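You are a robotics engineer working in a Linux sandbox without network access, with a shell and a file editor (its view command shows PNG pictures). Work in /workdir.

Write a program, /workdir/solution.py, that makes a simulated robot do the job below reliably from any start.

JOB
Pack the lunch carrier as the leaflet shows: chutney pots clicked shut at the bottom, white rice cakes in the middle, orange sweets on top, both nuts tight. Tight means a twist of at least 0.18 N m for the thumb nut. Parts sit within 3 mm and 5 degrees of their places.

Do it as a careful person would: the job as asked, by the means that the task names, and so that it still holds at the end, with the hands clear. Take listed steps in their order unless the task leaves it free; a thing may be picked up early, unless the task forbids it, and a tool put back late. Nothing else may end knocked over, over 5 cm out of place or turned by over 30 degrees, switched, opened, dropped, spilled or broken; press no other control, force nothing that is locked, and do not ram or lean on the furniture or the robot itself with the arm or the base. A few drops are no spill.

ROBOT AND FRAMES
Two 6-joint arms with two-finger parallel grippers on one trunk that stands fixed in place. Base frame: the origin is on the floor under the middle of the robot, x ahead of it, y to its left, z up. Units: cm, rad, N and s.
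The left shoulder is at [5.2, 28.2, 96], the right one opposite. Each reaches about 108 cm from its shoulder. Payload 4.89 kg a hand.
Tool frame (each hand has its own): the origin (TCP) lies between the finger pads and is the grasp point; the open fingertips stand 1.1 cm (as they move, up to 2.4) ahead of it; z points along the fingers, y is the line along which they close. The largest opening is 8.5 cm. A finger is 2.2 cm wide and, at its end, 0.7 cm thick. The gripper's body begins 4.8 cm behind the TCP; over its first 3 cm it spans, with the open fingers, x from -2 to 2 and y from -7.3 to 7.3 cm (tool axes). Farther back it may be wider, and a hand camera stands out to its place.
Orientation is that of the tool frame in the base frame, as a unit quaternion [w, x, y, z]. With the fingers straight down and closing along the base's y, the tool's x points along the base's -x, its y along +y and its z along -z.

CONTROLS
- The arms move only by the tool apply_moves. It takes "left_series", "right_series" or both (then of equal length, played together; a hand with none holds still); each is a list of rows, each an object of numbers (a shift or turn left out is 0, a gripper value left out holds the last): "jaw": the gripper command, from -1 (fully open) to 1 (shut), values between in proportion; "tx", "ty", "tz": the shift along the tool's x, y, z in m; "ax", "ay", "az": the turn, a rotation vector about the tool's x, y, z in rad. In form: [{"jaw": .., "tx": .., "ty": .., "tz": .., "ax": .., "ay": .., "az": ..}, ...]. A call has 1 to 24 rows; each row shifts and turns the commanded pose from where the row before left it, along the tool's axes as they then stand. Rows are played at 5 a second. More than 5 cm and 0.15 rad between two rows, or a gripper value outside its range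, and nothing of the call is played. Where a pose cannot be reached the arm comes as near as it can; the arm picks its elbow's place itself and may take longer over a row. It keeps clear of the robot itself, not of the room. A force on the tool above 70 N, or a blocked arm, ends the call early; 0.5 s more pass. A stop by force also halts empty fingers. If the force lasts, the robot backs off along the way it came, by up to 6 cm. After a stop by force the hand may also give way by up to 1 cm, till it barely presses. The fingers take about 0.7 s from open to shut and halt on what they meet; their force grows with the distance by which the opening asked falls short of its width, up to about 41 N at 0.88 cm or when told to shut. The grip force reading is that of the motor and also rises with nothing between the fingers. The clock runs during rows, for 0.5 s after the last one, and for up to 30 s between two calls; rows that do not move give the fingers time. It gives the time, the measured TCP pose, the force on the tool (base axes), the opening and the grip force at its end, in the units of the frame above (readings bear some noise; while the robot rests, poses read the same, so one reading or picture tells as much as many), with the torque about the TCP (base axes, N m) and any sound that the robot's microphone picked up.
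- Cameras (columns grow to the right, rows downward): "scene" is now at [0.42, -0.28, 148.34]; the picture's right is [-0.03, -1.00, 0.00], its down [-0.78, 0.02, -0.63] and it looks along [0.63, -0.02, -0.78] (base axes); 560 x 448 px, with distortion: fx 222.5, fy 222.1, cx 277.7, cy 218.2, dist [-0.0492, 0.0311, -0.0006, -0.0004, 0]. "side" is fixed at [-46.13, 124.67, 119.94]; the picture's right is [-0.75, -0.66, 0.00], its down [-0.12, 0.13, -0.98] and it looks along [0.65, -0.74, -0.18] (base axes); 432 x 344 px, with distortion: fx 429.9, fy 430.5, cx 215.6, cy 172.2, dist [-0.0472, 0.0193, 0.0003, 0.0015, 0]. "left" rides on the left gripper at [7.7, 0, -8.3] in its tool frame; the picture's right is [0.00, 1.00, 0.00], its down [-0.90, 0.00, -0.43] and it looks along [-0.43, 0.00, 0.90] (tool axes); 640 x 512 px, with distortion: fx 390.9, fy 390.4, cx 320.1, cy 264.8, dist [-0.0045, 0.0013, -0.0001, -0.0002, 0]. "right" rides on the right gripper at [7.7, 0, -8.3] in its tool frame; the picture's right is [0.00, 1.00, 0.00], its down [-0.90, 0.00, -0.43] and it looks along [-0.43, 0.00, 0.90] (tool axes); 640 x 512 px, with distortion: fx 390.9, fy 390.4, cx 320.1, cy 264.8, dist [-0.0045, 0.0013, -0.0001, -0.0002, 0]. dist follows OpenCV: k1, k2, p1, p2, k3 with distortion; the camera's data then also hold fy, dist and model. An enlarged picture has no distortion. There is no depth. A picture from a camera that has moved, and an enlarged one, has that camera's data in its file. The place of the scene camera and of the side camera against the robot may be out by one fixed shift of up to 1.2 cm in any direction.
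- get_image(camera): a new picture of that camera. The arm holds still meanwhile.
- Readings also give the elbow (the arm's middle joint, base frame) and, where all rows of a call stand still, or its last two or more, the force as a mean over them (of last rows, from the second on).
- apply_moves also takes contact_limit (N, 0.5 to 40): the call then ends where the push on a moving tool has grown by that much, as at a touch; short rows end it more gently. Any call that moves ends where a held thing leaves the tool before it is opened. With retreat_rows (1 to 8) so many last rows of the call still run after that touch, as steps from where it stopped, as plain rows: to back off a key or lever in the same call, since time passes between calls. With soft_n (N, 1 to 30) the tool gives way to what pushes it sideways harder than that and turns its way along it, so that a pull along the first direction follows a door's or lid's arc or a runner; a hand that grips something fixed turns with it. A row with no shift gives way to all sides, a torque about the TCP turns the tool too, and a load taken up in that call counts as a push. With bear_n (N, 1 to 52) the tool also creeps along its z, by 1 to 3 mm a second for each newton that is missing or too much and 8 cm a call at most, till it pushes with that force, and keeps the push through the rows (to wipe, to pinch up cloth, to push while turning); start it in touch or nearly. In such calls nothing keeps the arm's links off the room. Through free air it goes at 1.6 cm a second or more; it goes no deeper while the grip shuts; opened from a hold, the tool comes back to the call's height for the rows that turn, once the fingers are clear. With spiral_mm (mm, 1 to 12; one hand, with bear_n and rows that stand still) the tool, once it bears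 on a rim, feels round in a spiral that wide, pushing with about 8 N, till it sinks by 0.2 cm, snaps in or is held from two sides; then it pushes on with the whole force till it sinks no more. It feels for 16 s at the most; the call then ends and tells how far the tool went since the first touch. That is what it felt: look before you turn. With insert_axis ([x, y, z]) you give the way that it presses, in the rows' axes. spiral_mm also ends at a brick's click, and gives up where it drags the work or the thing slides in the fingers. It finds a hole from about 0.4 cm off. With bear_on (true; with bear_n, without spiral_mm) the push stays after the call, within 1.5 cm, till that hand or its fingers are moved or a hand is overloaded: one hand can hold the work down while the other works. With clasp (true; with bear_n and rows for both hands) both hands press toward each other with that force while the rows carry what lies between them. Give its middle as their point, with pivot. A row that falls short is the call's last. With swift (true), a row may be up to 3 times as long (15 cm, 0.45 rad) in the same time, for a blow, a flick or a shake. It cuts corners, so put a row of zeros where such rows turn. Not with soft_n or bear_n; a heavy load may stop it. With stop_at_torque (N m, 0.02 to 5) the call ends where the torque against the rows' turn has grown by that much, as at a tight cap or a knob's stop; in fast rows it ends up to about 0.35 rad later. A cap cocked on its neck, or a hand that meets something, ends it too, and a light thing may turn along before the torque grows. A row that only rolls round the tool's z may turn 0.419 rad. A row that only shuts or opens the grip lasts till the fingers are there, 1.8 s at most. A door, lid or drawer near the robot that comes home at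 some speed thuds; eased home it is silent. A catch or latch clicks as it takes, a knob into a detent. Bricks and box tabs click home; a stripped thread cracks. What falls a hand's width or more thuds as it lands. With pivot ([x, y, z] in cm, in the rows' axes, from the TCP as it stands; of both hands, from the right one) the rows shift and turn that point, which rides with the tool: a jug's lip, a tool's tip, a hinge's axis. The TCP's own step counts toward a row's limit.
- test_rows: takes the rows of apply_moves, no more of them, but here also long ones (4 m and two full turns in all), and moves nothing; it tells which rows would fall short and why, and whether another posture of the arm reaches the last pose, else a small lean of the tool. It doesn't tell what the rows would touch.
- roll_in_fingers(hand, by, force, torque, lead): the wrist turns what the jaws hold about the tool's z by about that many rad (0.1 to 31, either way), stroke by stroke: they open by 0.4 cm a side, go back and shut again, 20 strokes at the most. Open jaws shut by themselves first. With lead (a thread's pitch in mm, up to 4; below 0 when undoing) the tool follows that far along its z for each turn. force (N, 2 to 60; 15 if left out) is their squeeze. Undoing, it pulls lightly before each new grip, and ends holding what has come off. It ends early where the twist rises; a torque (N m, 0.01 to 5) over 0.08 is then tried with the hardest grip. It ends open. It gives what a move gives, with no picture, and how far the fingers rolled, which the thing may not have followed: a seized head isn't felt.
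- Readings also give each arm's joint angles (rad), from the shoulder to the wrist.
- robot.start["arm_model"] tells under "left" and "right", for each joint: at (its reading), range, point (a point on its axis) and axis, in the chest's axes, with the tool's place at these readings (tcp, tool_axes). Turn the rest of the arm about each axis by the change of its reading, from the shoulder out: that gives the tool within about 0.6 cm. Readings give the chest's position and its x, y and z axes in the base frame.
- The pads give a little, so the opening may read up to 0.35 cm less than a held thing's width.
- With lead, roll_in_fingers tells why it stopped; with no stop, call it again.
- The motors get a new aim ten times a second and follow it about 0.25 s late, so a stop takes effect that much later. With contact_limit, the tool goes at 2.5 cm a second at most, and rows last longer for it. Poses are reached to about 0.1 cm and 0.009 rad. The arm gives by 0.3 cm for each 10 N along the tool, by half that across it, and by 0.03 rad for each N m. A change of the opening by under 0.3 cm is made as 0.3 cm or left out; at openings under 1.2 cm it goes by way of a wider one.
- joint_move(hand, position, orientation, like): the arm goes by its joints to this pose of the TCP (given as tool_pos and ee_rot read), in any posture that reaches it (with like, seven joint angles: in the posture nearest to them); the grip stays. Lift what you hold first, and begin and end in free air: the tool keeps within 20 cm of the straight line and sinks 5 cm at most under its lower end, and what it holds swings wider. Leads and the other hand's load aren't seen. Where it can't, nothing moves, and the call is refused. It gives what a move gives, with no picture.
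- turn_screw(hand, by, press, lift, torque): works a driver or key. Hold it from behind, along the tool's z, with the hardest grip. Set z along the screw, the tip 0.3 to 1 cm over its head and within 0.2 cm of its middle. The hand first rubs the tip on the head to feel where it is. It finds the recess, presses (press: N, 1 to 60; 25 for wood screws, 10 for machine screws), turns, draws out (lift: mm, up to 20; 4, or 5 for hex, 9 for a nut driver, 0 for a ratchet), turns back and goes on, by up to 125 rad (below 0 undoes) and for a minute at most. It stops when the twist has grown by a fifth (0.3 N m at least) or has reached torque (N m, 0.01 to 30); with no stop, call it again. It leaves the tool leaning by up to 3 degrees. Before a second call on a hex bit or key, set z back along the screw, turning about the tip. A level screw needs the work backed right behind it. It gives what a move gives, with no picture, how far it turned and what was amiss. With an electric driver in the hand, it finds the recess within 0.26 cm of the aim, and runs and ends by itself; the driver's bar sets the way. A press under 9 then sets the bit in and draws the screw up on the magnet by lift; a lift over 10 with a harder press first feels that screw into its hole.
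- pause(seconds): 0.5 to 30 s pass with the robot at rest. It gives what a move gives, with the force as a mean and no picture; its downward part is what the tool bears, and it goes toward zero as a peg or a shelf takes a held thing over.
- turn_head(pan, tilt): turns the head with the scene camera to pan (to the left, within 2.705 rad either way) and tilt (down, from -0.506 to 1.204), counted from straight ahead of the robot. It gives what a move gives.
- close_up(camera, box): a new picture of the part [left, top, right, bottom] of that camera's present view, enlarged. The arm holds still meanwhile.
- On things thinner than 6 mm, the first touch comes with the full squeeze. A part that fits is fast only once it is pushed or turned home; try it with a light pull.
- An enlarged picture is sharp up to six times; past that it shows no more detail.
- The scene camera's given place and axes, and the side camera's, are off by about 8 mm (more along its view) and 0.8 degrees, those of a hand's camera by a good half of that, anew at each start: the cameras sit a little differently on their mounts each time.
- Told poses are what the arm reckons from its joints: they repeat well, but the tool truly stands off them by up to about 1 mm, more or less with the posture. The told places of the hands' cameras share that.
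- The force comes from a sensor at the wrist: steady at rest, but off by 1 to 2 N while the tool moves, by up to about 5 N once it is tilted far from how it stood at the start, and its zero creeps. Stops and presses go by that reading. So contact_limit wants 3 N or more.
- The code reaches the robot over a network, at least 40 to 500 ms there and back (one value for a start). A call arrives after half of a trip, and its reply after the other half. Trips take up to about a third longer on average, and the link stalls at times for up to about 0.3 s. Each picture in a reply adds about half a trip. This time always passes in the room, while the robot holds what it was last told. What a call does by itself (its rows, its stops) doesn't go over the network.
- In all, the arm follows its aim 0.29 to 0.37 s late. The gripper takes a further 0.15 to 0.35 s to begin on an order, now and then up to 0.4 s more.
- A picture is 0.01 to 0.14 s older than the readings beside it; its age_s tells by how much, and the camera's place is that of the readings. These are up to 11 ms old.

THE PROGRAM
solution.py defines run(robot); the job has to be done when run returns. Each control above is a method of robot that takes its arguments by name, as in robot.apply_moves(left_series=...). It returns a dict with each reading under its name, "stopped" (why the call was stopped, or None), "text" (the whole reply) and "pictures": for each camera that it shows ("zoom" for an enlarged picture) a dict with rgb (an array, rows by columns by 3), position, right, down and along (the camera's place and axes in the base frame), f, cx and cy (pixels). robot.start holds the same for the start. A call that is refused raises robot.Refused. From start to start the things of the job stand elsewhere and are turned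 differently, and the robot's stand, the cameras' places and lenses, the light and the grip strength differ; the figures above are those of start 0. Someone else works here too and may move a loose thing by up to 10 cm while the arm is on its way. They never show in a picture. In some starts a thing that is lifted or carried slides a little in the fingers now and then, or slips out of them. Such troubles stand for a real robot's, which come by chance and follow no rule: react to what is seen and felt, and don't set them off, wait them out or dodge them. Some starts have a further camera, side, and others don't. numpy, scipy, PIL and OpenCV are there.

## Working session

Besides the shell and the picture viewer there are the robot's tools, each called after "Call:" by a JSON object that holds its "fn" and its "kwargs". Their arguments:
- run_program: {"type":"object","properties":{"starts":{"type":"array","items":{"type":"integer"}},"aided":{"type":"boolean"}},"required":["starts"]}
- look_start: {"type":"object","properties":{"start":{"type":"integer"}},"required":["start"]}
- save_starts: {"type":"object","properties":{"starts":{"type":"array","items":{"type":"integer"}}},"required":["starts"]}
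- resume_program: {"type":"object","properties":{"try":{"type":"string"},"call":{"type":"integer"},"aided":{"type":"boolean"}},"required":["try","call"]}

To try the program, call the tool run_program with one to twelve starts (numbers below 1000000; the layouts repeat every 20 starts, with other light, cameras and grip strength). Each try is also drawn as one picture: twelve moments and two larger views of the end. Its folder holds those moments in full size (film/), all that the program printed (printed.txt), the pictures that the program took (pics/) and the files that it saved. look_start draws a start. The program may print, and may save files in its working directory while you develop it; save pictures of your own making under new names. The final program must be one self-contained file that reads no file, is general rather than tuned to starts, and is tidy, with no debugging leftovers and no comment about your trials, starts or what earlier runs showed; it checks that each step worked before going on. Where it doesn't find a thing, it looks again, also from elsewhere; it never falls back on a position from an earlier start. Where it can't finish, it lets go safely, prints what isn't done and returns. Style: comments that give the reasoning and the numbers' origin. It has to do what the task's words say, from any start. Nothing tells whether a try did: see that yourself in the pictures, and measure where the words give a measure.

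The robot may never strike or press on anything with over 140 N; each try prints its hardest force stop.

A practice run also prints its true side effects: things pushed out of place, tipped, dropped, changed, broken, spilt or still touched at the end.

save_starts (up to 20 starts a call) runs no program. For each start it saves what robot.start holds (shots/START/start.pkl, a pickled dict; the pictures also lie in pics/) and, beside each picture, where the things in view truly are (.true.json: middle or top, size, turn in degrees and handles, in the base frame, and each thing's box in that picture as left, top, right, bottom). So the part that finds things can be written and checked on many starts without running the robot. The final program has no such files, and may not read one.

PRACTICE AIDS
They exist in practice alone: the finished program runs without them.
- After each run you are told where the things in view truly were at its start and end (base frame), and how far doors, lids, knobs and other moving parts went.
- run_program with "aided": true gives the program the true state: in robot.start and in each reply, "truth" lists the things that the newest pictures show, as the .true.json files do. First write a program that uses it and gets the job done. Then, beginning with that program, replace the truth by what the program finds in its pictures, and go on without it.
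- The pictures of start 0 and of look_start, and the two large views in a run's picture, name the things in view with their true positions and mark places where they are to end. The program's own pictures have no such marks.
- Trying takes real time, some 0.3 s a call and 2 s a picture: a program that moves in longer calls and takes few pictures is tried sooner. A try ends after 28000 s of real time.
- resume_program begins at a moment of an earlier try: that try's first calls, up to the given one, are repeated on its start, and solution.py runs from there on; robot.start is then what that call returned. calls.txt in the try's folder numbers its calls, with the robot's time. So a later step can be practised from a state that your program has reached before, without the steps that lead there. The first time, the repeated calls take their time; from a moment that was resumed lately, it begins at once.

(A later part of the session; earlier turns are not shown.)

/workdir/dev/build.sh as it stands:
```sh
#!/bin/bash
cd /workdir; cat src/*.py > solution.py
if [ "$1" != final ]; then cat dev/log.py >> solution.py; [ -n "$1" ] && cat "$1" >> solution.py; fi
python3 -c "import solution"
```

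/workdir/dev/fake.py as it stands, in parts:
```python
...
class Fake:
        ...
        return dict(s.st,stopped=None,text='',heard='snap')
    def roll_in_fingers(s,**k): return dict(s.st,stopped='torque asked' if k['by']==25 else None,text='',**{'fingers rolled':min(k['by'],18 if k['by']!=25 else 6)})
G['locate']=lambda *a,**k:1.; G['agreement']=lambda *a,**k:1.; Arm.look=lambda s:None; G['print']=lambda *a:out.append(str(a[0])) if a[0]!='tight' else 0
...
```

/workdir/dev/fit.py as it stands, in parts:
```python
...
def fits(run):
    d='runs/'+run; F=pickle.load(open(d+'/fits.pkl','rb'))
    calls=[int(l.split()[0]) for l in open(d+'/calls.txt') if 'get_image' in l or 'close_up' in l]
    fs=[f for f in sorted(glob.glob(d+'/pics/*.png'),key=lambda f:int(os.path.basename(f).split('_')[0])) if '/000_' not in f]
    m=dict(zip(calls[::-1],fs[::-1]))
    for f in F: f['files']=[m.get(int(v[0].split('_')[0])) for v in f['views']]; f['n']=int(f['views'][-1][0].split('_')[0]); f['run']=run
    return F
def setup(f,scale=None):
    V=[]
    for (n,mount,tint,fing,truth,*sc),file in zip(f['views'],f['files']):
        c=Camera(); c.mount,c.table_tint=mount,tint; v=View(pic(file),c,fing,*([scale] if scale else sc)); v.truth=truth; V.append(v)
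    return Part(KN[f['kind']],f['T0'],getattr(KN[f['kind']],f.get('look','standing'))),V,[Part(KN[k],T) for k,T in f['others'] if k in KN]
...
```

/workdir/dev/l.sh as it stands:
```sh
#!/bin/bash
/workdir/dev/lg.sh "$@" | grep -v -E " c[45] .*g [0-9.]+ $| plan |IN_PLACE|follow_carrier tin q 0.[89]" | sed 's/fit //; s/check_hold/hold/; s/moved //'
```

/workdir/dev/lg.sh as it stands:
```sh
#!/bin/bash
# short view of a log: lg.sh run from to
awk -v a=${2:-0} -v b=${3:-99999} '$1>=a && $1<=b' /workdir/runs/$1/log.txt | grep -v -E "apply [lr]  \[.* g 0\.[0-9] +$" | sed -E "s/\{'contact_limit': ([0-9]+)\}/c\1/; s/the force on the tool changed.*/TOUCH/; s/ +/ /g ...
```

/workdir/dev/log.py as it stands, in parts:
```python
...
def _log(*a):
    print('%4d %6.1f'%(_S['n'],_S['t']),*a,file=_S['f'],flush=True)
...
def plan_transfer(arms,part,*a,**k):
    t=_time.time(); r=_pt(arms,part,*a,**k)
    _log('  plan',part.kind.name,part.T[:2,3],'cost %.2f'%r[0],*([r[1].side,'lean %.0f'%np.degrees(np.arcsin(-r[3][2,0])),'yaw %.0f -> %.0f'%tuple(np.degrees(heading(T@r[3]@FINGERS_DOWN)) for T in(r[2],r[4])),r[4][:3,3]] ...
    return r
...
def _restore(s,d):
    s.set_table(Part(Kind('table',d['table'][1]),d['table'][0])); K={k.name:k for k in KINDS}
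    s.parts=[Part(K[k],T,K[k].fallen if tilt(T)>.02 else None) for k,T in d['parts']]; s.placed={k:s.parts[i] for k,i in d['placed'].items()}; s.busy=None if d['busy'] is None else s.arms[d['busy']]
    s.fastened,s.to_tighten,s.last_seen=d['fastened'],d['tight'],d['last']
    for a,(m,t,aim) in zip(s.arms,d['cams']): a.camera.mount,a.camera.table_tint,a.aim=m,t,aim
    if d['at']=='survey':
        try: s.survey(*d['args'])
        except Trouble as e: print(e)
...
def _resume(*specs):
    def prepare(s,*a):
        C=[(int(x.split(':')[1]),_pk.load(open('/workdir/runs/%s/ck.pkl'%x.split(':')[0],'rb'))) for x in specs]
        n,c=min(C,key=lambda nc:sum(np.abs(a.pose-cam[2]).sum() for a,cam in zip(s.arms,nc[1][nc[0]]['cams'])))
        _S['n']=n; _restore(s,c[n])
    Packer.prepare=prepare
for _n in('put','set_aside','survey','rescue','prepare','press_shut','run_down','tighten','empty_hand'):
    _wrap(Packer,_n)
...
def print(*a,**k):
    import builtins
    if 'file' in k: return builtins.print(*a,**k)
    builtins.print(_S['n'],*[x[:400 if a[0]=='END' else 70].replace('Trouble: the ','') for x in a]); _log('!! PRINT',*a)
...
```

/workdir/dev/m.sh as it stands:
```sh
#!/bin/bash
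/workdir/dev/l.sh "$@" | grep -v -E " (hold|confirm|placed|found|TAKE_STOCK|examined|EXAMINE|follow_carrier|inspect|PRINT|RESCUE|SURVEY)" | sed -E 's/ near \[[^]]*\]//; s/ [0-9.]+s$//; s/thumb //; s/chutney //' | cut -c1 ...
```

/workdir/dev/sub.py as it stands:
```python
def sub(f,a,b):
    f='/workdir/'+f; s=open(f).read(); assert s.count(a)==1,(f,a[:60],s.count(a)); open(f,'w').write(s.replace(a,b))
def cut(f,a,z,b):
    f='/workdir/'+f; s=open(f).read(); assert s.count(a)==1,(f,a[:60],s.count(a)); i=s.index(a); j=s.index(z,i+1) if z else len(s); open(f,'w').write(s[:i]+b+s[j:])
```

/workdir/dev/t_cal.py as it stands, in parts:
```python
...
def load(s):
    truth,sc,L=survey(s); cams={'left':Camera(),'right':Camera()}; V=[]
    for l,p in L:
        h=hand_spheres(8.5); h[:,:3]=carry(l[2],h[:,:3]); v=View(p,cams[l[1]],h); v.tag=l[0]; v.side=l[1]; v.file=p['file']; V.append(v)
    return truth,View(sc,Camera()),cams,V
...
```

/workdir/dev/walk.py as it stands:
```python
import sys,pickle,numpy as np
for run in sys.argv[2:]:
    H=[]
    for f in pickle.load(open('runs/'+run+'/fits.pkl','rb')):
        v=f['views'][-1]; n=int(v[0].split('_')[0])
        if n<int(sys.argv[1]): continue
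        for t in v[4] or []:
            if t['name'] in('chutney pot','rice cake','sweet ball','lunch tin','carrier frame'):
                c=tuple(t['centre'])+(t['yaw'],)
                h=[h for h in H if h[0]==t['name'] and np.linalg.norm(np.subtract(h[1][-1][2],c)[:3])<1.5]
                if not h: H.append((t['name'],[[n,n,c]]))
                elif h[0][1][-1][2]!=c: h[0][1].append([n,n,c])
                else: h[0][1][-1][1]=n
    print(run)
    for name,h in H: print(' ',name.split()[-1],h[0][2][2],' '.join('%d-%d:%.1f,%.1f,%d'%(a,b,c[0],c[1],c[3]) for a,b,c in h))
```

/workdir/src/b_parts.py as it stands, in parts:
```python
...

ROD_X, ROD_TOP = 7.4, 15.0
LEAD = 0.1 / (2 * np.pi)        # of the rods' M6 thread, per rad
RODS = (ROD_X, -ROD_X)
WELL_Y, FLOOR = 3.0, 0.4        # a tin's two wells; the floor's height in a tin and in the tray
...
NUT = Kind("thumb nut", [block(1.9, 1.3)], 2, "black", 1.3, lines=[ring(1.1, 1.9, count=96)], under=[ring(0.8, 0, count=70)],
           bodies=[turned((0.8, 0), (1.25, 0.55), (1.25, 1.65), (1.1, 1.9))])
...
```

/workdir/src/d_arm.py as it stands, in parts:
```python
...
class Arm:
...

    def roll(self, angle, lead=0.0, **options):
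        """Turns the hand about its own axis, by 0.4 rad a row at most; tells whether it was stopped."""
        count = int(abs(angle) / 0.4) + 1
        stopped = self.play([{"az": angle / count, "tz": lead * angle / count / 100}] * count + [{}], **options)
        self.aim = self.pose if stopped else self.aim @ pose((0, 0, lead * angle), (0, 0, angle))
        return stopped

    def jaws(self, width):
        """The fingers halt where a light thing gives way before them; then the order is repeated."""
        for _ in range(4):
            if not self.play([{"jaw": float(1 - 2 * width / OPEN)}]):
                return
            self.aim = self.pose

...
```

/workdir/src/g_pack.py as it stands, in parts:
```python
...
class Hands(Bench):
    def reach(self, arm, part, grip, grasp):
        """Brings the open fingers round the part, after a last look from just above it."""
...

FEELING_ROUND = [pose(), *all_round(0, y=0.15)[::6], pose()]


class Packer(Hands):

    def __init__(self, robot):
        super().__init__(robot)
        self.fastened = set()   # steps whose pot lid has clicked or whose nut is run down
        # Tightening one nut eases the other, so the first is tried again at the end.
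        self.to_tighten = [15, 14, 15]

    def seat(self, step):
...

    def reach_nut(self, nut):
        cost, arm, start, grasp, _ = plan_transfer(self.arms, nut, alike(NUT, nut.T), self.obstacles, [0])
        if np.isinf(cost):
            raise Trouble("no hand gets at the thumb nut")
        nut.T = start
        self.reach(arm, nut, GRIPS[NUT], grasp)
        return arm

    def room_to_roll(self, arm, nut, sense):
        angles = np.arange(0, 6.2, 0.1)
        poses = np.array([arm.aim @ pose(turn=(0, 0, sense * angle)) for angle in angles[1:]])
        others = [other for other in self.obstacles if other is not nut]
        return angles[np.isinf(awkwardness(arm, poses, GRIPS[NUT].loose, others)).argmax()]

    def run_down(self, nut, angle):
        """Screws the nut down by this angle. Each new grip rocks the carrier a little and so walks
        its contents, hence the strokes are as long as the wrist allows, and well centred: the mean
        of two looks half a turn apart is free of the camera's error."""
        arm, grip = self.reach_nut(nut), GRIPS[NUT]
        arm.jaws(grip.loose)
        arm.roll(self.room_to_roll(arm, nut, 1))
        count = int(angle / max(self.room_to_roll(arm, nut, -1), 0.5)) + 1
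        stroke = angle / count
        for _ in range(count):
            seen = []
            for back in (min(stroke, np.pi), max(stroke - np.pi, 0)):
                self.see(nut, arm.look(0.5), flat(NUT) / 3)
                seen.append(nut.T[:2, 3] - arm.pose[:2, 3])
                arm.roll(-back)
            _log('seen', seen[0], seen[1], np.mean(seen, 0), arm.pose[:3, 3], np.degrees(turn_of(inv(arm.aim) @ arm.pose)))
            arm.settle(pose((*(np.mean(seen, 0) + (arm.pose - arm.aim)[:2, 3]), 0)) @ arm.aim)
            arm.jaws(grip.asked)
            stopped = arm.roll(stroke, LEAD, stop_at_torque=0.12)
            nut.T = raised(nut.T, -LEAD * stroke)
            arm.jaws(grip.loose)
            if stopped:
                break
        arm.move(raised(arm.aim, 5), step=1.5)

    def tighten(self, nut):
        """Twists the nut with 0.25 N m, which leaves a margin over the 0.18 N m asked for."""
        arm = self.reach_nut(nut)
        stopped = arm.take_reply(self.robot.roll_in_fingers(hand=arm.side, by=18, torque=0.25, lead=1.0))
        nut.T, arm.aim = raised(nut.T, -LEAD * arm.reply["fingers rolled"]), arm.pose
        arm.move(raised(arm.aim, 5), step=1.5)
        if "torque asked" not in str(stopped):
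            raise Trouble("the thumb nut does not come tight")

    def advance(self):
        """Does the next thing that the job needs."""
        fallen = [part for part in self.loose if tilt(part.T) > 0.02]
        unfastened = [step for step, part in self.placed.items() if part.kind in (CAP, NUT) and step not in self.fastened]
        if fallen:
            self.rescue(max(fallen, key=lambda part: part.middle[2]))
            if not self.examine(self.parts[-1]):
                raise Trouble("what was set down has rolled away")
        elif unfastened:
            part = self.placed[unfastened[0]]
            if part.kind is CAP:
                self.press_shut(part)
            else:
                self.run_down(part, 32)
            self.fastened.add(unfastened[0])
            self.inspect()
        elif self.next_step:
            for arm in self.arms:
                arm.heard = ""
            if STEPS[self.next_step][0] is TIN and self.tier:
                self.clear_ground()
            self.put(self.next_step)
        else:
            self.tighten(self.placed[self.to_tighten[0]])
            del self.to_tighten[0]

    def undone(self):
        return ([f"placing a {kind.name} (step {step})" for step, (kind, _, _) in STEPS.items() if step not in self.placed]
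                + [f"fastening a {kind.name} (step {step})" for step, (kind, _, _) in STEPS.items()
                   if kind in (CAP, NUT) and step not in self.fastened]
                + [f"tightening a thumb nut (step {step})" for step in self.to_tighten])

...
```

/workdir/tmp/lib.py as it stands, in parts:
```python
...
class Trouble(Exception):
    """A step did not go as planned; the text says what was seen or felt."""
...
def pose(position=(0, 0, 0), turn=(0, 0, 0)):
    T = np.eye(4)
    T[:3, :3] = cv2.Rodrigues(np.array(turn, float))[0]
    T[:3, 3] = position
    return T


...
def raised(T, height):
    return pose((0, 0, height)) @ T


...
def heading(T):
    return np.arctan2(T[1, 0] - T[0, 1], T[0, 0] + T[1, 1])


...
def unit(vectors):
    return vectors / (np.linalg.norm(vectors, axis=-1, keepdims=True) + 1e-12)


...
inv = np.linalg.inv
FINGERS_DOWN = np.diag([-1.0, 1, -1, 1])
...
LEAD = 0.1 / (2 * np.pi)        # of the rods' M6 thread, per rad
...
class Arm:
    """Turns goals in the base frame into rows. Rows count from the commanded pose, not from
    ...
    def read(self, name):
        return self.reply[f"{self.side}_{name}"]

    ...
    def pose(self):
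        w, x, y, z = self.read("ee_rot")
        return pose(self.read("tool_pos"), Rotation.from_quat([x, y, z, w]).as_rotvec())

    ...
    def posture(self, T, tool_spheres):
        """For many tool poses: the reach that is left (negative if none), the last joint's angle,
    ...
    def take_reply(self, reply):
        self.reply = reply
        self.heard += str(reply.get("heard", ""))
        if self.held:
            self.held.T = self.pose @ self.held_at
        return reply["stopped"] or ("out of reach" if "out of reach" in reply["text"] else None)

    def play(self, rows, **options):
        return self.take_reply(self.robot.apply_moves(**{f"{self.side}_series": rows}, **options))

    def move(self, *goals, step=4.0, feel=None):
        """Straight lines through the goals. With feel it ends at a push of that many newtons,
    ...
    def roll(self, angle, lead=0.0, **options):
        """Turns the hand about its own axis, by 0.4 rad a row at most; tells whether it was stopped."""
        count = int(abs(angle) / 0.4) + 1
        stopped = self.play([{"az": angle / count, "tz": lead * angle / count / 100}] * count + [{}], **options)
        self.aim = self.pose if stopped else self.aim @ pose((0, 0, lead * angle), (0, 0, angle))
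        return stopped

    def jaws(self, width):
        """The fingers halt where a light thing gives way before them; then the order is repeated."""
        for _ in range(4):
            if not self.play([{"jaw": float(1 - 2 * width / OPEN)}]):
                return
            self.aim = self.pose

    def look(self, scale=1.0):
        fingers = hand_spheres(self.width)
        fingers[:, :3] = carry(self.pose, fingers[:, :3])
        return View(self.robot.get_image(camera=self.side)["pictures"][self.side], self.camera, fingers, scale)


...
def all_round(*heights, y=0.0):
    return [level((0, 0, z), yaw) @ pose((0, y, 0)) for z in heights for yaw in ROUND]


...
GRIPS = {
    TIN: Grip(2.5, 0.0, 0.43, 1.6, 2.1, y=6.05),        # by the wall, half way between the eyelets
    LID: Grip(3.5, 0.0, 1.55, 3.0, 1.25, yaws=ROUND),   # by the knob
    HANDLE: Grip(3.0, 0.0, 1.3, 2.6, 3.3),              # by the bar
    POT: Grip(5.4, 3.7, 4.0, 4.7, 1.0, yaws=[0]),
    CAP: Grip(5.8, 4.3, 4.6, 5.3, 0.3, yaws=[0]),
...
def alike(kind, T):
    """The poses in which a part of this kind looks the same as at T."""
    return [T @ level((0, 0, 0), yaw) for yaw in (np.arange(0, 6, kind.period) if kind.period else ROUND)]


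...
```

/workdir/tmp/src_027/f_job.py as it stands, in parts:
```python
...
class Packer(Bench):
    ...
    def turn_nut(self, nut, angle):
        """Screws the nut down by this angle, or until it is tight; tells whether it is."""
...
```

```bash
cd /workdir && cat > /tmp/e.py <<'E'
import sys; sys.path.insert(0,'/workdir/dev')
from sub import *
f='src/g_pack.py'
cut(f,'''    def run_down(self, nut, angle):''','''    def tighten''','''    def run_down(self, nut, angle):
        arm, stopped = self.reach_nut(nut), None
        while angle > 1 and not stopped:
            stopped = arm.take_reply(self.robot.roll_in_fingers(hand=arm.side, by=min(angle, 30), lead=1.0))
            rolled = arm.reply["fingers rolled"]
            angle, nut.T = angle - max(rolled, 1), raised(nut.T, -LEAD * rolled)
        arm.aim = arm.pose
        arm.move(raised(arm.aim, 5), step=1.5)

''')
E
python3 /tmp/e.py; cat > /tmp/x.py <<'E'
_resume('031_start3:380')
L=['']
def tighten(s,nut):
    if L==['']: s.to_tighten+=[14,15]
    arm=s.reach_nut(nut); arm.jaws(3.4)
    def show(tag):
        tr=arm.look().truth; out=' '.join('%s%s/%d'%(t['name'][:1],np.array(t['centre'][:2]),t['yaw']) for t in tr if t['name'] in('carrier frame','sweet ball'))
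        _log('X',tag,'%.2f'%heading(arm.pose@FINGERS_DOWN),'M',arm.read('moment')[2],*[int(t['yaw']) for t in tr if t['name']=='thumb nut'],out*(out!=L[-1])); L.append(out)
    for k in range(4):
        arm.roll(-s.room_to_roll(arm,nut,-1)); room=s.room_to_roll(arm,nut,1); show('free'); arm.jaws(0); show('grip')
        for j in range(2):
            st=arm.play([{'az':.1,'tz':LEAD*.1/100}]*20,stop_at_torque=.3); arm.aim=arm.pose; show('turn%d'%bool(st))
            if st: break
        else:
            arm.jaws(3.4); continue
        break
    for k in range(12):
        if arm.read('moment')[2]>.27: break
        arm.roll(0.08); show('step')
    arm.take_reply(s.robot.pause(seconds=3)); show('wait')
    arm.jaws(3.4); show('open')
    arm.take_reply(s.robot.pause(seconds=20)); show('wait')
    arm.move(raised(arm.aim, 5), step=1.5)
Packer.tighten=tighten
E
dev/build.sh /tmp/x.py
```

```text
(no output)
```

Call:
{"fn": "resume_program", "kwargs": {"try": "031_start3", "call": 380, "aided": true}}

```text
start 3: the program ran to its end; ended at 1595 s after 300 calls; force stops 0; side effects: none; picture: runs/035_start3/film.png
truly, at the start (base frame, cm): carrier frame middle [66.8, -4.6, 81.5], turned -46.0 degrees; lunch tin middle [53.9, -14.4, 76.2], turned -56.0 degrees; lunch tin middle [38.8, -0.3, 76.2], turned -49.0 degrees; lunch tin middle [49.4, 10.9, 76.2], turned -47.0 degrees; carrier lid middle [90.4, -20.1, 75.2], turned -53.0 degrees; carrier handle middle [71.6, 7.0, 76.6], turned -46.0 degrees; chutney pot middle [64.3, -29.0, 75.7], turned 138.0 degrees; rice cake middle [70.2, -34.3, 75.6], turned 138.0 degrees; sweet ball middle [75.2, -38.6, 76.0], turned -55.0 degrees; chutney pot middle [68.8, -21.2, 75.7], turned 89.0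 degrees; rice cake middle [75.5, -28.4, 75.6], turned 138.0 degrees; sweet ball middle [83.8, -33.0, 76.0], turned 82.0 degrees; pot lid middle [77.6, -13.3, 74.6], turned 129.0 degrees; thumb nut middle [65.9, 25.3, 74.9], turned 146.0 degrees; pot lid middle [83.4, -6.6, 74.6], turned 138.0 degrees; thumb nut middle [54.8, 21.7, 74.9], turned 12.0 degrees
truly, at the end (base frame, cm): carrier frame middle [66.7, -4.5, 81.5], turned -47.0 degrees; lunch tin middle [66.8, -4.5, 76.8], turned -47.0 degrees; lunch tin middle [66.7, -4.6, 80.9], turned -47.0 degrees; lunch tin middle [66.7, -4.6, 85.0], turned -47.0 degrees; carrier lid middle [66.6, -4.5, 88.0], turned -48.0 degrees; carrier handle middle [66.8, -4.5, 90.2], turned -47.0 degrees; thumb nut middle [61.7, 0.9, 88.9], turned -70.0 degrees; thumb nut middle [71.8, -10.0, 88.9], turned -25.0 degrees; light switch rocker middle [62.5, 48.4, 119.3], turned to 7.0 degrees (shut -7.0, open 7.0)
truly, parts that move: light switch rocker turns from -7 (shut) to 7 (open) degrees: 7 at the start, 7 to 7 on the way, 7 at the end; kettle lid turns from 0 (shut) to 82 (open) degrees: -0 at the start, -0 to -0 on the way, -0 at the end; top tea counter drawer slides from 0 (shut) to 475 (open) mm: 0 at the start, 0 to 0 on the way, 0 at the end
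679 END sweet 0.81 sweet 0.26 tin 0.10 tin 0.10 tin 0.10 lid 0.10 handle 0.11 nut 0.07 nut 0.11
680 The carrier is packed.
```

```bash
cd /workdir && dev/lg.sh 035_start3 | grep -E " X |TROUB|roll_" | cut -c7-160 | head -70
```

```text
ll_ l {'by': 30 'lead': 1.0} [71.92 -9.91 91.74] F [0.8 0.0 0.0] w 3.84 g 0.0 17.977 
ll_ l {'by': 14.023 'lead': 1.0} [71.95 -9.98 91.46] F [0.7 0.4 -0.4] w 3.84 g 0.1 14.032 
ll_ l {'by': 30 'lead': 1.0} [61.61 0.79 91.84] F [0.9 -0.5 -0.1] w 3.84 g 0.1 17.977 
ll_ l {'by': 14.023 'lead': 1.0} [61.63 0.8 91.59] F [0.9 -0.1 0.0] w 3.84 g 0.0 14.032 
free 2.39 M 0.0 -35 -64 c[66.7 -4.5]/-46 s[68.8 -2.6]/-2 s[64.6 -6.7]/116
grip 2.39 M -0.03 -35 -64 
turn0 0.39 M -0.01 -150 -64 
turn0 -1.61 M -0.02 96 -64 
free 2.39 M 0.0 96 -64 
grip 2.39 M 0.01 96 -64 
turn0 0.40 M 0.05 -19 -64 c[66.7 -4.5]/-46 s[68.8 -2.6]/-2 s[64.6 -6.6]/116
turn1 -0.47 M -0.07 -69 -64 c[66.7 -4.5]/-46 s[68.8 -2.5]/-2 s[64.5 -6.6]/116
step -0.54 M 0.24 -73 -64 
step -0.61 M 0.3 -77 -65 
wait -0.62 M 0.11 -78 -65 
open -0.62 M 0.0 -78 -65 
wait -0.62 M 0.0 -78 -65 
free 2.30 M -0.01 -78 -65 
grip 2.30 M -0.01 -78 -65 c[66.7 -4.5]/-47 s[68.8 -2.6]/-2 s[64.5 -6.6]/116
turn0 0.30 M 0.06 -78 -179 
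turn0 -1.70 M 0.0 -77 66 c[66.7 -4.5]/-47 s[68.8 -2.6]/-2 s[64.5 -6.6]/115
free 2.30 M -0.02 -76 64 c[66.7 -4.5]/-47 s[68.8 -2.6]/-2 s[64.5 -6.6]/116
grip 2.30 M -0.03 -77 64 c[66.7 -4.5]/-47 s[68.7 -2.6]/-2 s[64.5 -6.6]/116
turn1 0.72 M -0.2 -68 -23 c[66.7 -4.6]/-47 s[68.3 -3]/-3 s[64.3 -6.7]/115
step 0.66 M 0.34 -68 -25 
wait 0.66 M 0.17 -68 -25 
open 0.64 M -0.01 -69 -25 
wait 0.64 M -0.01 -69 -25 
free 2.40 M -0.01 -69 -25 
grip 2.40 M -0.03 -69 -25 
turn1 2.20 M -0.3 -68 -25 
step 2.14 M 0.47 -69 -25 
wait 2.13 M 0.15 -69 -25 
open 2.13 M -0.01 -69 -25 
wait 2.13 M -0.01 -69 -25 
free 2.30 M 0.0 -69 -25 
grip 2.30 M 0.02 -69 -25 
turn1 2.27 M -0.21 -69 -21 
step 2.21 M 0.21 -69 -25 
step 2.13 M 0.27 -69 -25 
step 2.05 M 0.14 -69 -25 
step 1.97 M 0.09 -69 -25 
step 1.89 M 0.37 -69 -25 
wait 1.89 M 0.23 -69 -25 
open 1.88 M 0.0 -69 -25 
wait 1.88 M 0.0 -69 -25 
free 2.40 M -0.01 -69 -25 
grip 2.40 M -0.02 -69 -25 c[66.7 -4.5]/-47 s[68.3 -3]/-3 s[64.3 -6.7]/115
turn1 2.18 M -0.27 -69 -25 
step 2.13 M 0.42 -69 -25 
wait 2.12 M 0.17 -70 -25 
open 2.11 M -0.01 -70 -25 
wait 2.11 M 0.0 -70 -25 
```

```bash
cd /workdir && cat > /tmp/e.py <<'E'
import sys; sys.path.insert(0,'/workdir/dev')
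from sub import *
f='src/g_pack.py'
cut(f,'''    def reach_nut(self, nut):''','''    def advance''','''    def turn_nut(self, nut, angle, torque):
        """Screws the nut down by this angle, or until it takes this torque; tells whether it does."""
        cost, arm, start, grasp, _ = plan_transfer(self.arms, nut, alike(NUT, nut.T), self.obstacles, [0])
        if np.isinf(cost):
            raise Trouble("no hand gets at the thumb nut")
        nut.T = start
        self.reach(arm, nut, GRIPS[NUT], grasp)
        stopped = None
        while angle > 0.2 and not stopped:
            stopped = arm.take_reply(self.robot.roll_in_fingers(hand=arm.side, by=min(angle, 30), torque=torque, lead=10 * PITCH))
            rolled = arm.reply["fingers rolled"]
            angle, nut.T = angle - max(rolled, 1), raised(nut.T, -PITCH * rolled / (2 * np.pi))
        arm.aim = arm.pose
        arm.move(raised(arm.aim, 5), step=1.5)
        return "torque asked" in str(stopped)

''')
sub(f,"self.run_down(part, 32)","self.turn_nut(part, RUN_DOWN, SNUG)")
sub(f,'''            self.tighten(self.placed[self.to_tighten[0]])
''','''            step, torque = self.to_tighten[0]
            if not self.turn_nut(self.placed[step], 18 if torque == SNUG else 1.5, torque) and torque == SNUG:
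                raise Trouble("the thumb nut does not come tight")
''')
sub(f,'''        # Tightening one nut eases the other, so the first is tried again at the end.
        self.to_tighten = [15, 14, 15]
''','''        self.to_tighten = [(step, torque) for torque in (SNUG, FIRM) for step in (15, 14)]
''')
sub(f,'''for step in self.to_tighten])''','''for step, _ in self.to_tighten])''')
sub(f,'''FEELING_ROUND = [pose(), *all_round(0, y=0.15)[::6], pose()]
''','''FEELING_ROUND = [pose(), *all_round(0, y=0.15)[::6], pose()]
# A nut takes six turns down to the handle. The nuts lie outside the tins' rim, so one alone would tip
# the lid, and the other would shake the food in grinding it flat: both are first run just short of home.
RUN_DOWN = 6 * 2 * np.pi - 0.3
# N m. The first must be reached and is over the 0.18 asked for; the second adds a margin for the noise
# of the reading, as far as the fingers do not slip.
SNUG, FIRM = 0.23, 0.33
''')
sub('src/b_parts.py','''ROD_X, ROD_TOP = 7.4, 15.0
LEAD = 0.1 / (2 * np.pi)        # of the rods' M6 thread, per rad
''','''ROD_X, ROD_TOP, PITCH = 7.4, 15.0, 0.1      # the rods have an M6 thread
''')
cut('src/d_arm.py','''    def roll(self''','''    def jaws''','')
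sub('dev/log.py',"'run_down','tighten'","'turn_nut'")
sub('dev/log.py',"s.fastened,s.to_tighten,s.last_seen=d['fastened'],d['tight'],d['last']","s.fastened,s.last_seen=d['fastened'],d['last']\n    if not isinstance(d['tight'][0],int): s.to_tighten=d['tight']")
sub('dev/fake.py',"""stopped='torque asked' if k['by']==25 else None,text='',**{'fingers rolled':min(k['by'],18 if k['by']!=25 else 6)}""","""stopped='torque asked' if k['by']==18 else None,text='',**{'fingers rolled':min(k['by'],18 if k['by']!=18 else 1)}""")
E
python3 /tmp/e.py; echo "_resume('031_start3:380','031_start6:396')" > /tmp/x.py; dev/build.sh /tmp/x.py; cat > dev/nuts.py <<'E'
import pickle,sys,numpy as np
for run in sys.argv[1:]:
    H=[]
    for f in pickle.load(open(run+'/fits.pkl','rb')):
        v=f['views'][-1]
        for t in v[4] or []:
            if t['name']=='thumb nut' and 85<t['centre'][2]<89.7:
                h=[h for h in H if np.linalg.norm(np.subtract(h[0],t['centre']))<2] or (H.append([t['centre']]) or H[-1:]); e=int(t['yaw'])
                if len(h[0])==1 or h[0][-1][1]!=e: h[0].append((v[0][:3],e))
    print(run,*[' '.join('%s:%d'%e for e in h[1:])+' = %.2f |'%np.radians(2160+(h[1][1]-h[-1][1]+180)%360-180) for h in H])
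E
```

```text
(no output)
```

Call:
{"fn": "resume_program", "kwargs": {"try": "031_start3", "call": 380, "aided": true}}

```text
start 3: the program ran to its end; ended at 1432 s after 188 calls; force stops 0; side effects: none; picture: runs/036_start3/film.png
truly, at the start (base frame, cm): carrier frame middle [66.8, -4.6, 81.5], turned -46.0 degrees; lunch tin middle [53.9, -14.4, 76.2], turned -56.0 degrees; lunch tin middle [38.8, -0.3, 76.2], turned -49.0 degrees; lunch tin middle [49.4, 10.9, 76.2], turned -47.0 degrees; carrier lid middle [90.4, -20.1, 75.2], turned -53.0 degrees; carrier handle middle [71.6, 7.0, 76.6], turned -46.0 degrees; chutney pot middle [64.3, -29.0, 75.7], turned 138.0 degrees; rice cake middle [70.2, -34.3, 75.6], turned 138.0 degrees; sweet ball middle [75.2, -38.6, 76.0], turned -55.0 degrees; chutney pot middle [68.8, -21.2, 75.7], turned 89.0 degrees; rice cake middle [75.5, -28.4, 75.6], turned 138.0 degrees; sweet ball middle [83.8, -33.0, 76.0], turned 82.0 degrees; pot lid middle [77.6, -13.3, 74.6], turned 129.0 degrees; thumb nut middle [65.9, 25.3, 74.9], turned 146.0 degrees; pot lid middle [83.4, -6.6, 74.6], turned 138.0 degrees; thumb nut middle [54.8, 21.7, 74.9], turned 12.0 degrees
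truly, at the end (base frame, cm): carrier frame middle [66.7, -4.5, 81.5], turned -47.0 degrees; lunch tin middle [66.8, -4.5, 76.8], turned -46.0 degrees; lunch tin middle [66.7, -4.5, 80.9], turned -47.0 degrees; lunch tin middle [66.8, -4.6, 85.0], turned -46.0 degrees; carrier lid middle [66.7, -4.5, 88.0], turned -46.0 degrees; carrier handle middle [66.8, -4.5, 90.2], turned -47.0 degrees; thumb nut middle [61.7, 0.9, 88.9], turned -44.0 degrees; thumb nut middle [71.8, -9.9, 88.9], turned -52.0 degrees; light switch rocker middle [62.5, 48.4, 119.3], turned to 7.0 degrees (shut -7.0, open 7.0)
truly, parts that move: light switch rocker turns from -7 (shut) to 7 (open) degrees: 7 at the start, 7 to 7 on the way, 7 at the end; kettle lid turns from 0 (shut) to 82 (open) degrees: -0 at the start, -0 to -0 on the way, -0 at the end; top tea counter drawer slides from 0 (shut) to 475 (open) mm: 0 at the start, 0 to 0 on the way, 0 at the end
567 END sweet 0.15 sweet 0.12 tin 0.10 tin 0.00 tin 0.14 lid 0.00 handle 0.11 nut 0.07 nut 0.07
568 The carrier is packed.
```

```bash
cd /workdir && dev/lg.sh 036_start3 | grep -E "TROUB|roll_" | cut -c1-160; python3 dev/nuts.py runs/036_start3; python3 dev/walk.py 380 036_start3 | grep -E "ball|frame"
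```

```text
472 roll_ l {'by': 30 'torque': 0.23 'lead': 1.0} [71.94 -9.98 91.91] F [0.6 -0.2 -0.5] w 3.92 g 0.1 17.977 
473 roll_ l {'by': 19.42211184307752 'torque': 0.23 'lead': 1.0} [71.87 -9.98 91.71] F [1.0 0.0 -0.6] w 3.81 g 0.1 15.708 
474 roll_ l {'by': 3.7141118430775197 'torque': 0.23 'lead': 1.0} [71.87 -9.99 91.72] F [0.9 0.1 0.0] w 3.81 g 0.1 3.718 
515 roll_ l {'by': 30 'torque': 0.23 'lead': 1.0} [61.67 0.8 91.81] F [0.9 -0.1 0.2] w 3.89 g 0.1 17.977 
516 roll_ l {'by': 19.42211184307752 'torque': 0.23 'lead': 1.0} [61.63 0.83 91.7] F [0.7 -0.7 0.2] w 3.92 g 0.1 15.708 
517 roll_ l {'by': 3.7141118430775197 'torque': 0.23 'lead': 1.0} [61.66 0.85 91.66] F [0.8 -0.3 -0.3] w 3.81 g 0.1 3.718 
529 roll_ l {'by': 18 'torque': 0.23 'lead': 1.0} [61.67 0.87 91.42] F [0.6 -0.5 -0.1] w 3.89 g 0.2 0.628 the twist at the wrist rose to the torque asked fo
538 roll_ l {'by': 18 'torque': 0.23 'lead': 1.0} [71.74 -9.91 91.4] F [0.4 -0.7 -0.3] w 3.92 g 0.0 0.454 the twist at the wrist rose to the torque asked fo
547 roll_ l {'by': 1.5 'torque': 0.33 'lead': 1.0} [61.72 0.8 91.31] F [0.5 -0.4 0.1] w 3.84 g 0.1 the twist at the wrist rose to the torque asked fo
556 roll_ l {'by': 1.5 'torque': 0.33 'lead': 1.0} [71.85 -9.94 91.42] F [0.4 -0.3 0.4] w 3.84 g 0.0 0.14 the twist at the wrist rose to the torque asked fo
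runs/036_start3 464:-25 478:-11 521:-12 542:-39 = 37.94 | 507:-11 521:13 533:-34 551:-44 = 38.28 |
  frame 81.5 383-454:66.8,-4.6,-46 464-467:66.8,-4.6,-47 478-497:66.8,-4.6,-46 507-510:66.7,-4.6,-46 521-551:66.7,-4.5,-47
  ball 84.8 383-454:68.9,-2.5,-2 464-497:68.9,-2.6,-2 507-510:68.8,-2.7,-2 521-551:68.8,-2.6,-2
  ball 84.8 383-524:64.6,-6.7,116 533-551:64.6,-6.6,116
```

```bash
cd /workdir && for s in 1 2 4 10 11; do echo "== $s"; cut -c1-60 runs/031_start$s/printed.txt | awk '{n=$1; $1=""; if($0!=p) printf "%s%s; ", n, $0; else printf "%s ", n; p=$0}'; echo; done; cat dev/t_car.py; W=150 dev/m.sh 031_start1 690 760
```

```text
== 1
76 chutney pot is not where it was.; 118 chutney pot has slipped out.; 433 sweet has slipped out.; 593 thumb nut is not in its place.; 614 carrier is not in sight.; 644 Trouble: no way to take hold of the thumb nut.; 664 carrier is not in sight.; 685 755 carrier is not where it was.; 785 carrier is not in sight.; 805 825 834 END sweet 0.40 lid 0.06 lid 0.42 tin 0.10 tin 0.10 tin 0; 835 Not done: placing a thumb nut (step 14), placing a thumb; 
== 2
479 thumb nut is not in its place.; 498 carrier is not in sight.; 558 thumb nut is not in its place.; 629 Trouble: out of reach.; 654 carrier is not in sight.; 674 694 714 734 743 END tin 0.14 tin 0.20 tin 0.00 lid 0.14 handle 0.11 pot; 744 Not done: placing a thumb nut (step 14), placing a thumb; 
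== 4
253 tin is not where it was.; 543 thumb nut is not in its place.; 562 carrier is not in sight.; 713 Trouble: out of reach.; 734 carrier is not in sight.; 773 Trouble: out of reach.; 794 carrier is not in sight.; 803 END tin 0.10 tin 0.10 tin 0.10 lid 0.14 handle 0.11 pot; 804 Not done: placing a thumb nut (step 14), placing a thumb; 
== 10
469 carrier lid has slipped out.; 491 carrier is not in sight.; 511 531 552 574 carrier is not where it was.; 654 thumb nut is not in its place.; 674 carrier is not in sight.; 694 714 735 755 775 796 816 836 845 END pot 0.13 cake 0.10 cake 0.10 tin 0.10 tin 0.00 tin 0; 846 Not done: placing a thumb nut (step 14), placing a thumb; 
== 11
435 carrier is not where it was.; 478 519 561 604 646 687 727 carrier lid has slipped out.; 759 Trouble: no way to take hold of the carrier lid.; 816 Not done: placing a carrier lid (step 12), placing a han; 
import sys; sys.path.insert(0,'dev')
from fit import *
import t_cal
for a in sys.argv[1:]:
  run,n=a.split(':'); ck=pickle.load(open(f'runs/{run}/ck.pkl','rb')); n=[k for k in ck if ck[k]['at']=='survey'][int(n)]; d=ck[n]
  f=[f for f in fits(run) if f['n']>n and len(f['views'])>4][0]; _,V,_=setup(f)
  s=Bench.__new__(Bench); s.set_table(Part(Kind('table',d['table'][1]),d['table'][0])); s.parts=[Part(KN[k],T) for k,T in d['parts']]; s.placed={k:s.parts[i] for k,i in d['placed'].items()}
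  g=Bench.find_carrier.__globals__; out=[]
  def loc(p,*a): q=locate(p,*a); out.append('%s%02.0f'%('/' if p.look is BARE_RODS else ' ',100*q)); return q
  g['locate']=loc; s.find_carrier(V); print(a,sorted(s.placed)[-1],''.join(out),terr(s.placed[0],[t for v in V for t in v.truth]))
707 search nut[76.9 -8.2 89.3]t90 views 8 score 0.27 q 0.78 err [0.03 0.05 0.06] tilt 90
715 search nut[76.8 -8.2 89.2]t90 views 4 score 0.32 q 0.67 err [0.02 0.08 0.02] tilt 90
719 reach nut q 0.75 [-0.09 0.1 -0.17] err [0.21 0.08 -0.07] tilt 90
724 l [75.29 -6.32 90.87] F [3.6 1.0 -0.2] Mz -0.33 w 2.55 g 18.3 
726 l [51.08 -4.15 81.72] F [0.1 -0.5 -0.2] w 2.52 g 17.3 thud 
731 l c3 [50.58 -4.15 76.58] F [0.3 -0.3 0.6] w 2.52 g 17.3 TOUCH
742 search nut[49.3 -3.1 74]t1 views 4 score 0.53 q 0.77 err [0.06 -0.03 0.02]
742 PUT 14
745 reach nut q 0.84 [-0.07 -0.02 0] err [0 -0.08 0.06]
750 r [49.23 -3.15 77.28] F [0.3 0.9 -0.1] w 2.59 g 18.8 
755 !! TROUBLE in put the carrier is not where it was
755 EMPTY_HAND
```

```bash
cd /workdir && dev/lg.sh 031_start2 590 630 | grep -v "fit \|placed" | cut -c1-170 | tail -14;  dev/lg.sh 031_start4 690 775 | grep -v "fit \|placed\|found" | cut -c1-170 | tail -32; dev/lg.sh 031_start11 727 790 | grep -v "fit \|placed\|found" | cut -c1-170 | tail -12
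```

```text
596 l [71.84 3.5 91.1] F [4.6 1.1 0.9] Mz -0.12 w 2.56 g 18.4 
602 l c4 [46.52 6.71 77.01] F [-1.5 -0.3 -0.1] Mz -0.13 w 2.56 g 18.3 
603 l c3 [46.52 6.71 76.6] F [-1.4 -0.5 0.1] Mz -0.14 w 2.56 g 18.6 TOUCH
605 EXAMINE thumb nut
614 search thumb nut[45.6 7.2 76.1]t166 near [45.25 7.73 75.06] views 4 score 0.34 q 0.56 err [-0.08 -0.13 0.26] 11s
614 examined True thumb nut[45.6 7.2 76.1]t166
614 RESCUE thumb nut
614 rescue plan thumb nut[45.6 7.2 76.1]t166 cost 23.92 left width 2.6 hand 56 -> 65 goal [45.38 7.62 74.55] t44 3.8s
621 l c5 [46.0 8.8 76.26] F [2.1 -0.1 2.7] Mz -0.29 w 3.58 g 0.4 TOUCH
622 l [46.01 8.82 76.3] F [2.9 -0.5 5.1] Mz -0.44 w 2.56 g 19.9 
629 l c4 [44.17 7.17 81.15] F [-1.5 -0.7 -0.4] Mz 0.15 w 2.56 g 20.3 
629 !! TROUBLE in rescue out of reach
629 !! PRINT Trouble: out of reach.
629 EMPTY_HAND
692 r c4 [41.86 3.78 77.34] F [-0.8 -2.1 0.9] w 2.6 g 21.2 
693 r c3 [41.84 3.76 76.95] F [-0.5 -2.5 3.4] w 2.6 g 22.1 
695 EXAMINE thumb nut
705 search thumb nut[43.1 4.7 75.2]t88 near [42.72 4.6 75.39] views 4 score 0.69 q 0.81 err [-0.05 0.04 -0.06] tilt 90 12s
705 examined True thumb nut[43.1 4.7 75.2]t88
705 RESCUE thumb nut
705 rescue plan thumb nut[43.1 4.7 75.2]t88 cost 2.28 right width 2.6 hand 59 -> 30 goal [42 4 74.01] t0 1.9s
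713 r c5 [40.98 3.21 80.45] F [-2.2 -4.2 -1.1] Mz 0.16 w 3.6 g 0.1 
713 !! TROUBLE in rescue out of reach
713 !! PRINT Trouble: out of reach.
713 EMPTY_HAND
715 SURVEY
734 TAKE_STOCK
734 !! TROUBLE in take_stock the carrier is not in sight
734 !! TROUBLE in survey the carrier is not in sight
734 !! PRINT Trouble: the carrier is not in sight.
734 EMPTY_HAND
736 SURVEY
754 TAKE_STOCK
756 EXAMINE thumb nut
765 search thumb nut[43.1 4.7 75.2]t89 near [42.13 3.85 74.96] views 4 score 0.71 q 0.83 err [-0.06 0.05 -0.08] tilt 90 8s
765 examined True thumb nut[43.1 4.7 75.2]t89
765 RESCUE thumb nut
765 rescue plan thumb nut[43.1 4.7 75.2]t89 cost 2.32 right width 2.6 hand 60 -> 30 goal [42 4 74.01] t0 2.5s
773 r c5 [40.68 3.1 81.09] F [-1.6 -4.4 -1.7] Mz 0.24 w 3.6 g 0.0 
773 !! TROUBLE in rescue out of reach
773 !! PRINT Trouble: out of reach.
773 EMPTY_HAND
775 SURVEY
759 rescue plan carrier lid[87.5 21.4 76.4]t179 cost inf 1.6s
759 !! TROUBLE in rescue no way to take hold of the carrier lid
759 !! PRINT Trouble: no way to take hold of the carrier lid.
759 EMPTY_HAND
761 SURVEY
778 TAKE_STOCK
780 search carrier lid[66 0.7 79.4]t127 near [70.45 0.59 94.91] views 8 score 0.10 q 0.59 err [0.95 0.05 -0.75] tilt 53 yaw -74.9 34s
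780 EXAMINE carrier lid
789 search carrier lid[66.9 0.6 78.7]t52 near [66.95 0.65 78.65] views 4 score 0.32 q 0.80 err [-0.06 0.04 -0.02] tilt 53 yaw 13.9 14s
789 examined True carrier lid[66.9 0.6 78.7]t52
789 RESCUE carrier lid
789 rescue plan carrier lid[66.9 0.6 78.7]t52 cost 0.70 left width 1.55 hand 23 -> 30 goal [52.38 3.62 74] t0 6.2s
```

```bash
cd /workdir && export OMP_NUM_THREADS=1; cat > /tmp/t.py <<'E'
import sys; sys.path.insert(0,'dev')
from fit import *
class R: pass
for run,n,side in (('031_start4',708,'right'),('031_start4',768,'right')):
    r=R(); r.start=pickle.load(open('shots/%s/start.pkl'%run[9:],'rb')); a=Arm(r,side)
    f=[f for f in fits(run) if f['by']=='reach' and abs(f['n']-n)<4][0]; _,V,_=setup(f)
    cam=pose((7.7,0,-8.3)); cam[:3,:3]=np.column_stack([(0,1,0),unit(np.array((-.9,0,-.43))),unit(np.array((-.43,0,.9)))])
    T=V[0].told@inv(cam); T=raised(T,-0.3)
    sp,roll,m,rad=a.posture(T[None],np.zeros((0,4))); print(T[:3,3],T[:3,2],sp,roll,a.base); print(m[0][[0,3,7,11]])
E
python3 /tmp/t.py; grep -h "found" runs/031_start4/log.txt | head -1 | cut -c1-700; grep -rh "out of reach" runs/0*/printed.txt | cut -c1-300 | sort | uniq | head -5
```

```text
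[41.04  3.11 81.43] [ 0.68  0.52 -0.52] [50.06] [-0.08] [  5.99 -41.99  96.  ]
[[ 25.4   -8.83  95.67]
 [ 20.59 -12.75  85.4 ]
 [ 29.07 -23.13  85.4 ]
 [ 29.73 -22.59 105.38]]
[40.76  3.33 81.57] [ 0.68  0.52 -0.51] [50.] [-0.07] [  5.99 -41.99  96.  ]
[[ 24.98  -8.72  95.55]
 [ 20.31 -12.61  85.2 ]
 [ 28.89 -22.9   85.2 ]
 [ 29.61 -22.3  105.18]]
  41   79.0   found 18 leaflet[78.9 11.1 74. ] tray[ 72.3 -22.8  74. ] tin[52.5 17.3 74. ] tin[40.   3.5 74. ] tin[53.7 -9.  74. ] frame[64.9  2.8 74. ] carrier lid[ 90.4 -14.5  74. ] handle[74.3 11.4 74. ] pot lid[81.9  0.2 74. ] pot lid[76.4 -4.7 74. ] sweet[ 74.7 -31.7  74.4] sweet[ 80.7 -26.3  74.4] rice cake[ 76.6 -21.9  74.4] rice cake[ 69.5 -25.7  74.4] chutney pot[ 70.2 -14.3  74.4] chutney pot[ 65.4 -20.5  74.4] thumb nut[55.6 32.  74. ] thumb nut[63.3 30.1 74. ]
216 left arm: out of reach; looking again
629 Trouble: out of reach.
713 Trouble: out of reach.
773 Trouble: out of reach.
high out of reach [ 65.78   8.83 109.3 ] [ 54.70817065  16.05399042 109.34298461]
```

View /workdir/start0/pics/000_side.png

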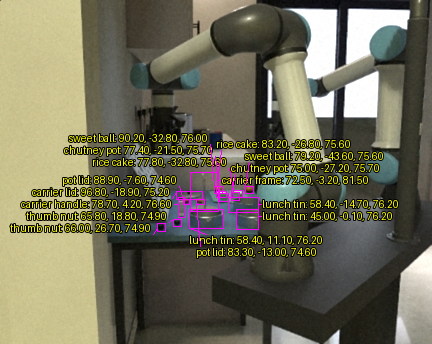

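```bash
cd /workdir && python3 - <<'E'
import json,numpy as np
j=json.load(open('start0/pics/000_side.json'))
for u,v in ((187,272),(287,313),(250,255),(432,255)):
    d=np.array(j['along'])+np.array(j['right'])*(u-j['cx'])/j['f']+np.array(j['down'])*(v-j['cy'])/j['f']
    p=np.array(j['position']); print((p+d*(79.75-p[2])/d[2]).round(1))
E
export OMP_NUM_THREADS=1; sed -i 's/g\[.locate.\]=loc; s.find_carrier(V);/g["locate"]=loc\n  try: s.find_carrier(V)\n  except Trouble: out.append(" LOST")\n /' dev/t_car.py; python3 dev/t_car.py 031_start1:3 031_start1:5 031_start2:0 031_start4:1 031_start10:0 031_start10:1 031_start10:5 031_start11:0
```

```text
[20.4 58.2 79.8]
[-7.2 59.4 79.8]
[15.8 39.9 79.8]
[-19.3   9.4  79.8]
031_start1:3 13  62/38 62/35 15/13 09/05 07/02 07/07/40 LOST [ 0.04 -0.02  0.01  0.19  0.  ]
031_start1:5 13  65/35 65/35 07/07 10/03 07/06 11/07/37 LOST [-0.07  0.09  0.01  0.13  0.  ]
031_start2:0 13  58/31 58/30 05/01 12/24 08/06 09/01/39 LOST [-0.01 -0.05 -0.01  0.21  0.  ]
031_start4:1 13  55/43 53/41 18/13 07/00 09/02 05/02/44 LOST [-0.11  0.05  0.01 -0.02  0.  ]
031_start10:0 11  26/40 25/26 13/08 06/05 15/23 06/04 86/41 86/41 13/11 07/06 10/19 07/03/46 LOST [ 0.03  0.02 -0.03  0.52  0.  ]
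031_start10:1 11  28/36 27/37 09/01 04/01 05/07 11/04 83/39 83/39 11/14 03/00 07/05 06/05/46 LOST [ 0.03  0.02 -0.03  0.52  0.  ]
031_start10:5 11  26/33 26/33 07/03 09/05 10/10 05/02 85/44 85/45 07/05 05/03 17/16 12/07/52 [ 0.03  0.02 -0.03  0.52  0.  ]
031_start11:0 11  80/48 79/48 08/02 16/18 13/19 14/15 38/45 35/31 06/03 22/18 13/16 05/05/60 [-0.07  0.2  -0.    0.31  0.  ]
```

```bash
cd /workdir && dev/lg.sh 031_start10 462 600 | grep -v "found\|TAKE\|EMPTY\|PRINT\|SURVEY\|take_stock\|in survey" | cut -c1-150 | head -30; export OMP_NUM_THREADS=1; python3 dev/cr.py 031_start10:552:lid 574:lid
```

```text
465 r c4 [70.93 3.55 93.69] F [0.1 -0.7 0.4] w 1.57 g 36.2 
466 fit check_hold carrier lid q 0.80 moved [0.01 0.01 0] [0 0 -0.1] err [0.04 -0.05 -0.02] yaw 0.2
466 fit check_hold carrier lid q 0.78 moved [0.01 0.03 -0.03] [-0.1 -0.1 -0.2] err [0.05 -0.03 -0.05] yaw 0.1
469 r c4 [70.94 3.54 91.82] F [0.5 -0.5 0.4] w 0.0 g 29.8 the held thing left the tool; the commanded pose i
469 !! TROUBLE in put the carrier lid has slipped out
574 fit inspect sweet q 0.03 c 0.00 moved [0.08 -0.12 0] err [0.02 -0.14 0.02]
574 fit inspect sweet q 0.00 c 0.00 moved [0 0 0] err [-0.02 0.02 0.02]
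574 fit follow_carrier tin q 0.30 moved [-0.14 0.1 0.45] [0 0 1.2] err [0.01 0.24 0.43] yaw 1.5
574 fit inspect frame q 0.52 moved [-0.05 -0.01 0] [0 0 -0.2] err [-0.01 0.06 -0.03] yaw 0.3
574 !! TROUBLE in inspect the carrier is not where it was
596 fit inspect sweet q 0.03 c 0.00 moved [0.05 -0.12 0] err [0.01 -0.11 0.02]
596 fit inspect sweet q 0.00 c 0.00 moved [0 0 0] err [-0.02 0.02 0.02]
596 fit confirm carrier lid q 0.96 moved [-0.04 0.04 0.07] [0 0 -0.4] err [0.04 -0.02 0.04] yaw 0.2
596 fit inspect frame q 0.61 moved [0.01 -0.03 0] [0 0 -0.1] err [0.02 0 -0.03] yaw 0.4
596 placed 0 1 2 3 4 5 6 7 8 9 10 11 12
596 PUT 13
596 plan handle [55.02 -10.97] cost 0.11 left lean 0 yaw -45 -> -50 [71.02 3.5 87.57] 0.0sTraceback (most recent call last):
  File "/workdir/dev/cr.py", line 10, in <module>
    f=[f for f in cache[run] if f['n']==int(w[0]) and ('frame' if rod else w[1]) in f['kind']][-1]
      ~~~~~~~~~~~~~~~~~~~~~~~~~~~~~~~~~~~~~~~~~~~~~~~~~~~~~~~~~~~~~~~~~~~~~~~~~~~~~~~~~~~~~~~~^^^^
IndexError: list index out of range
```

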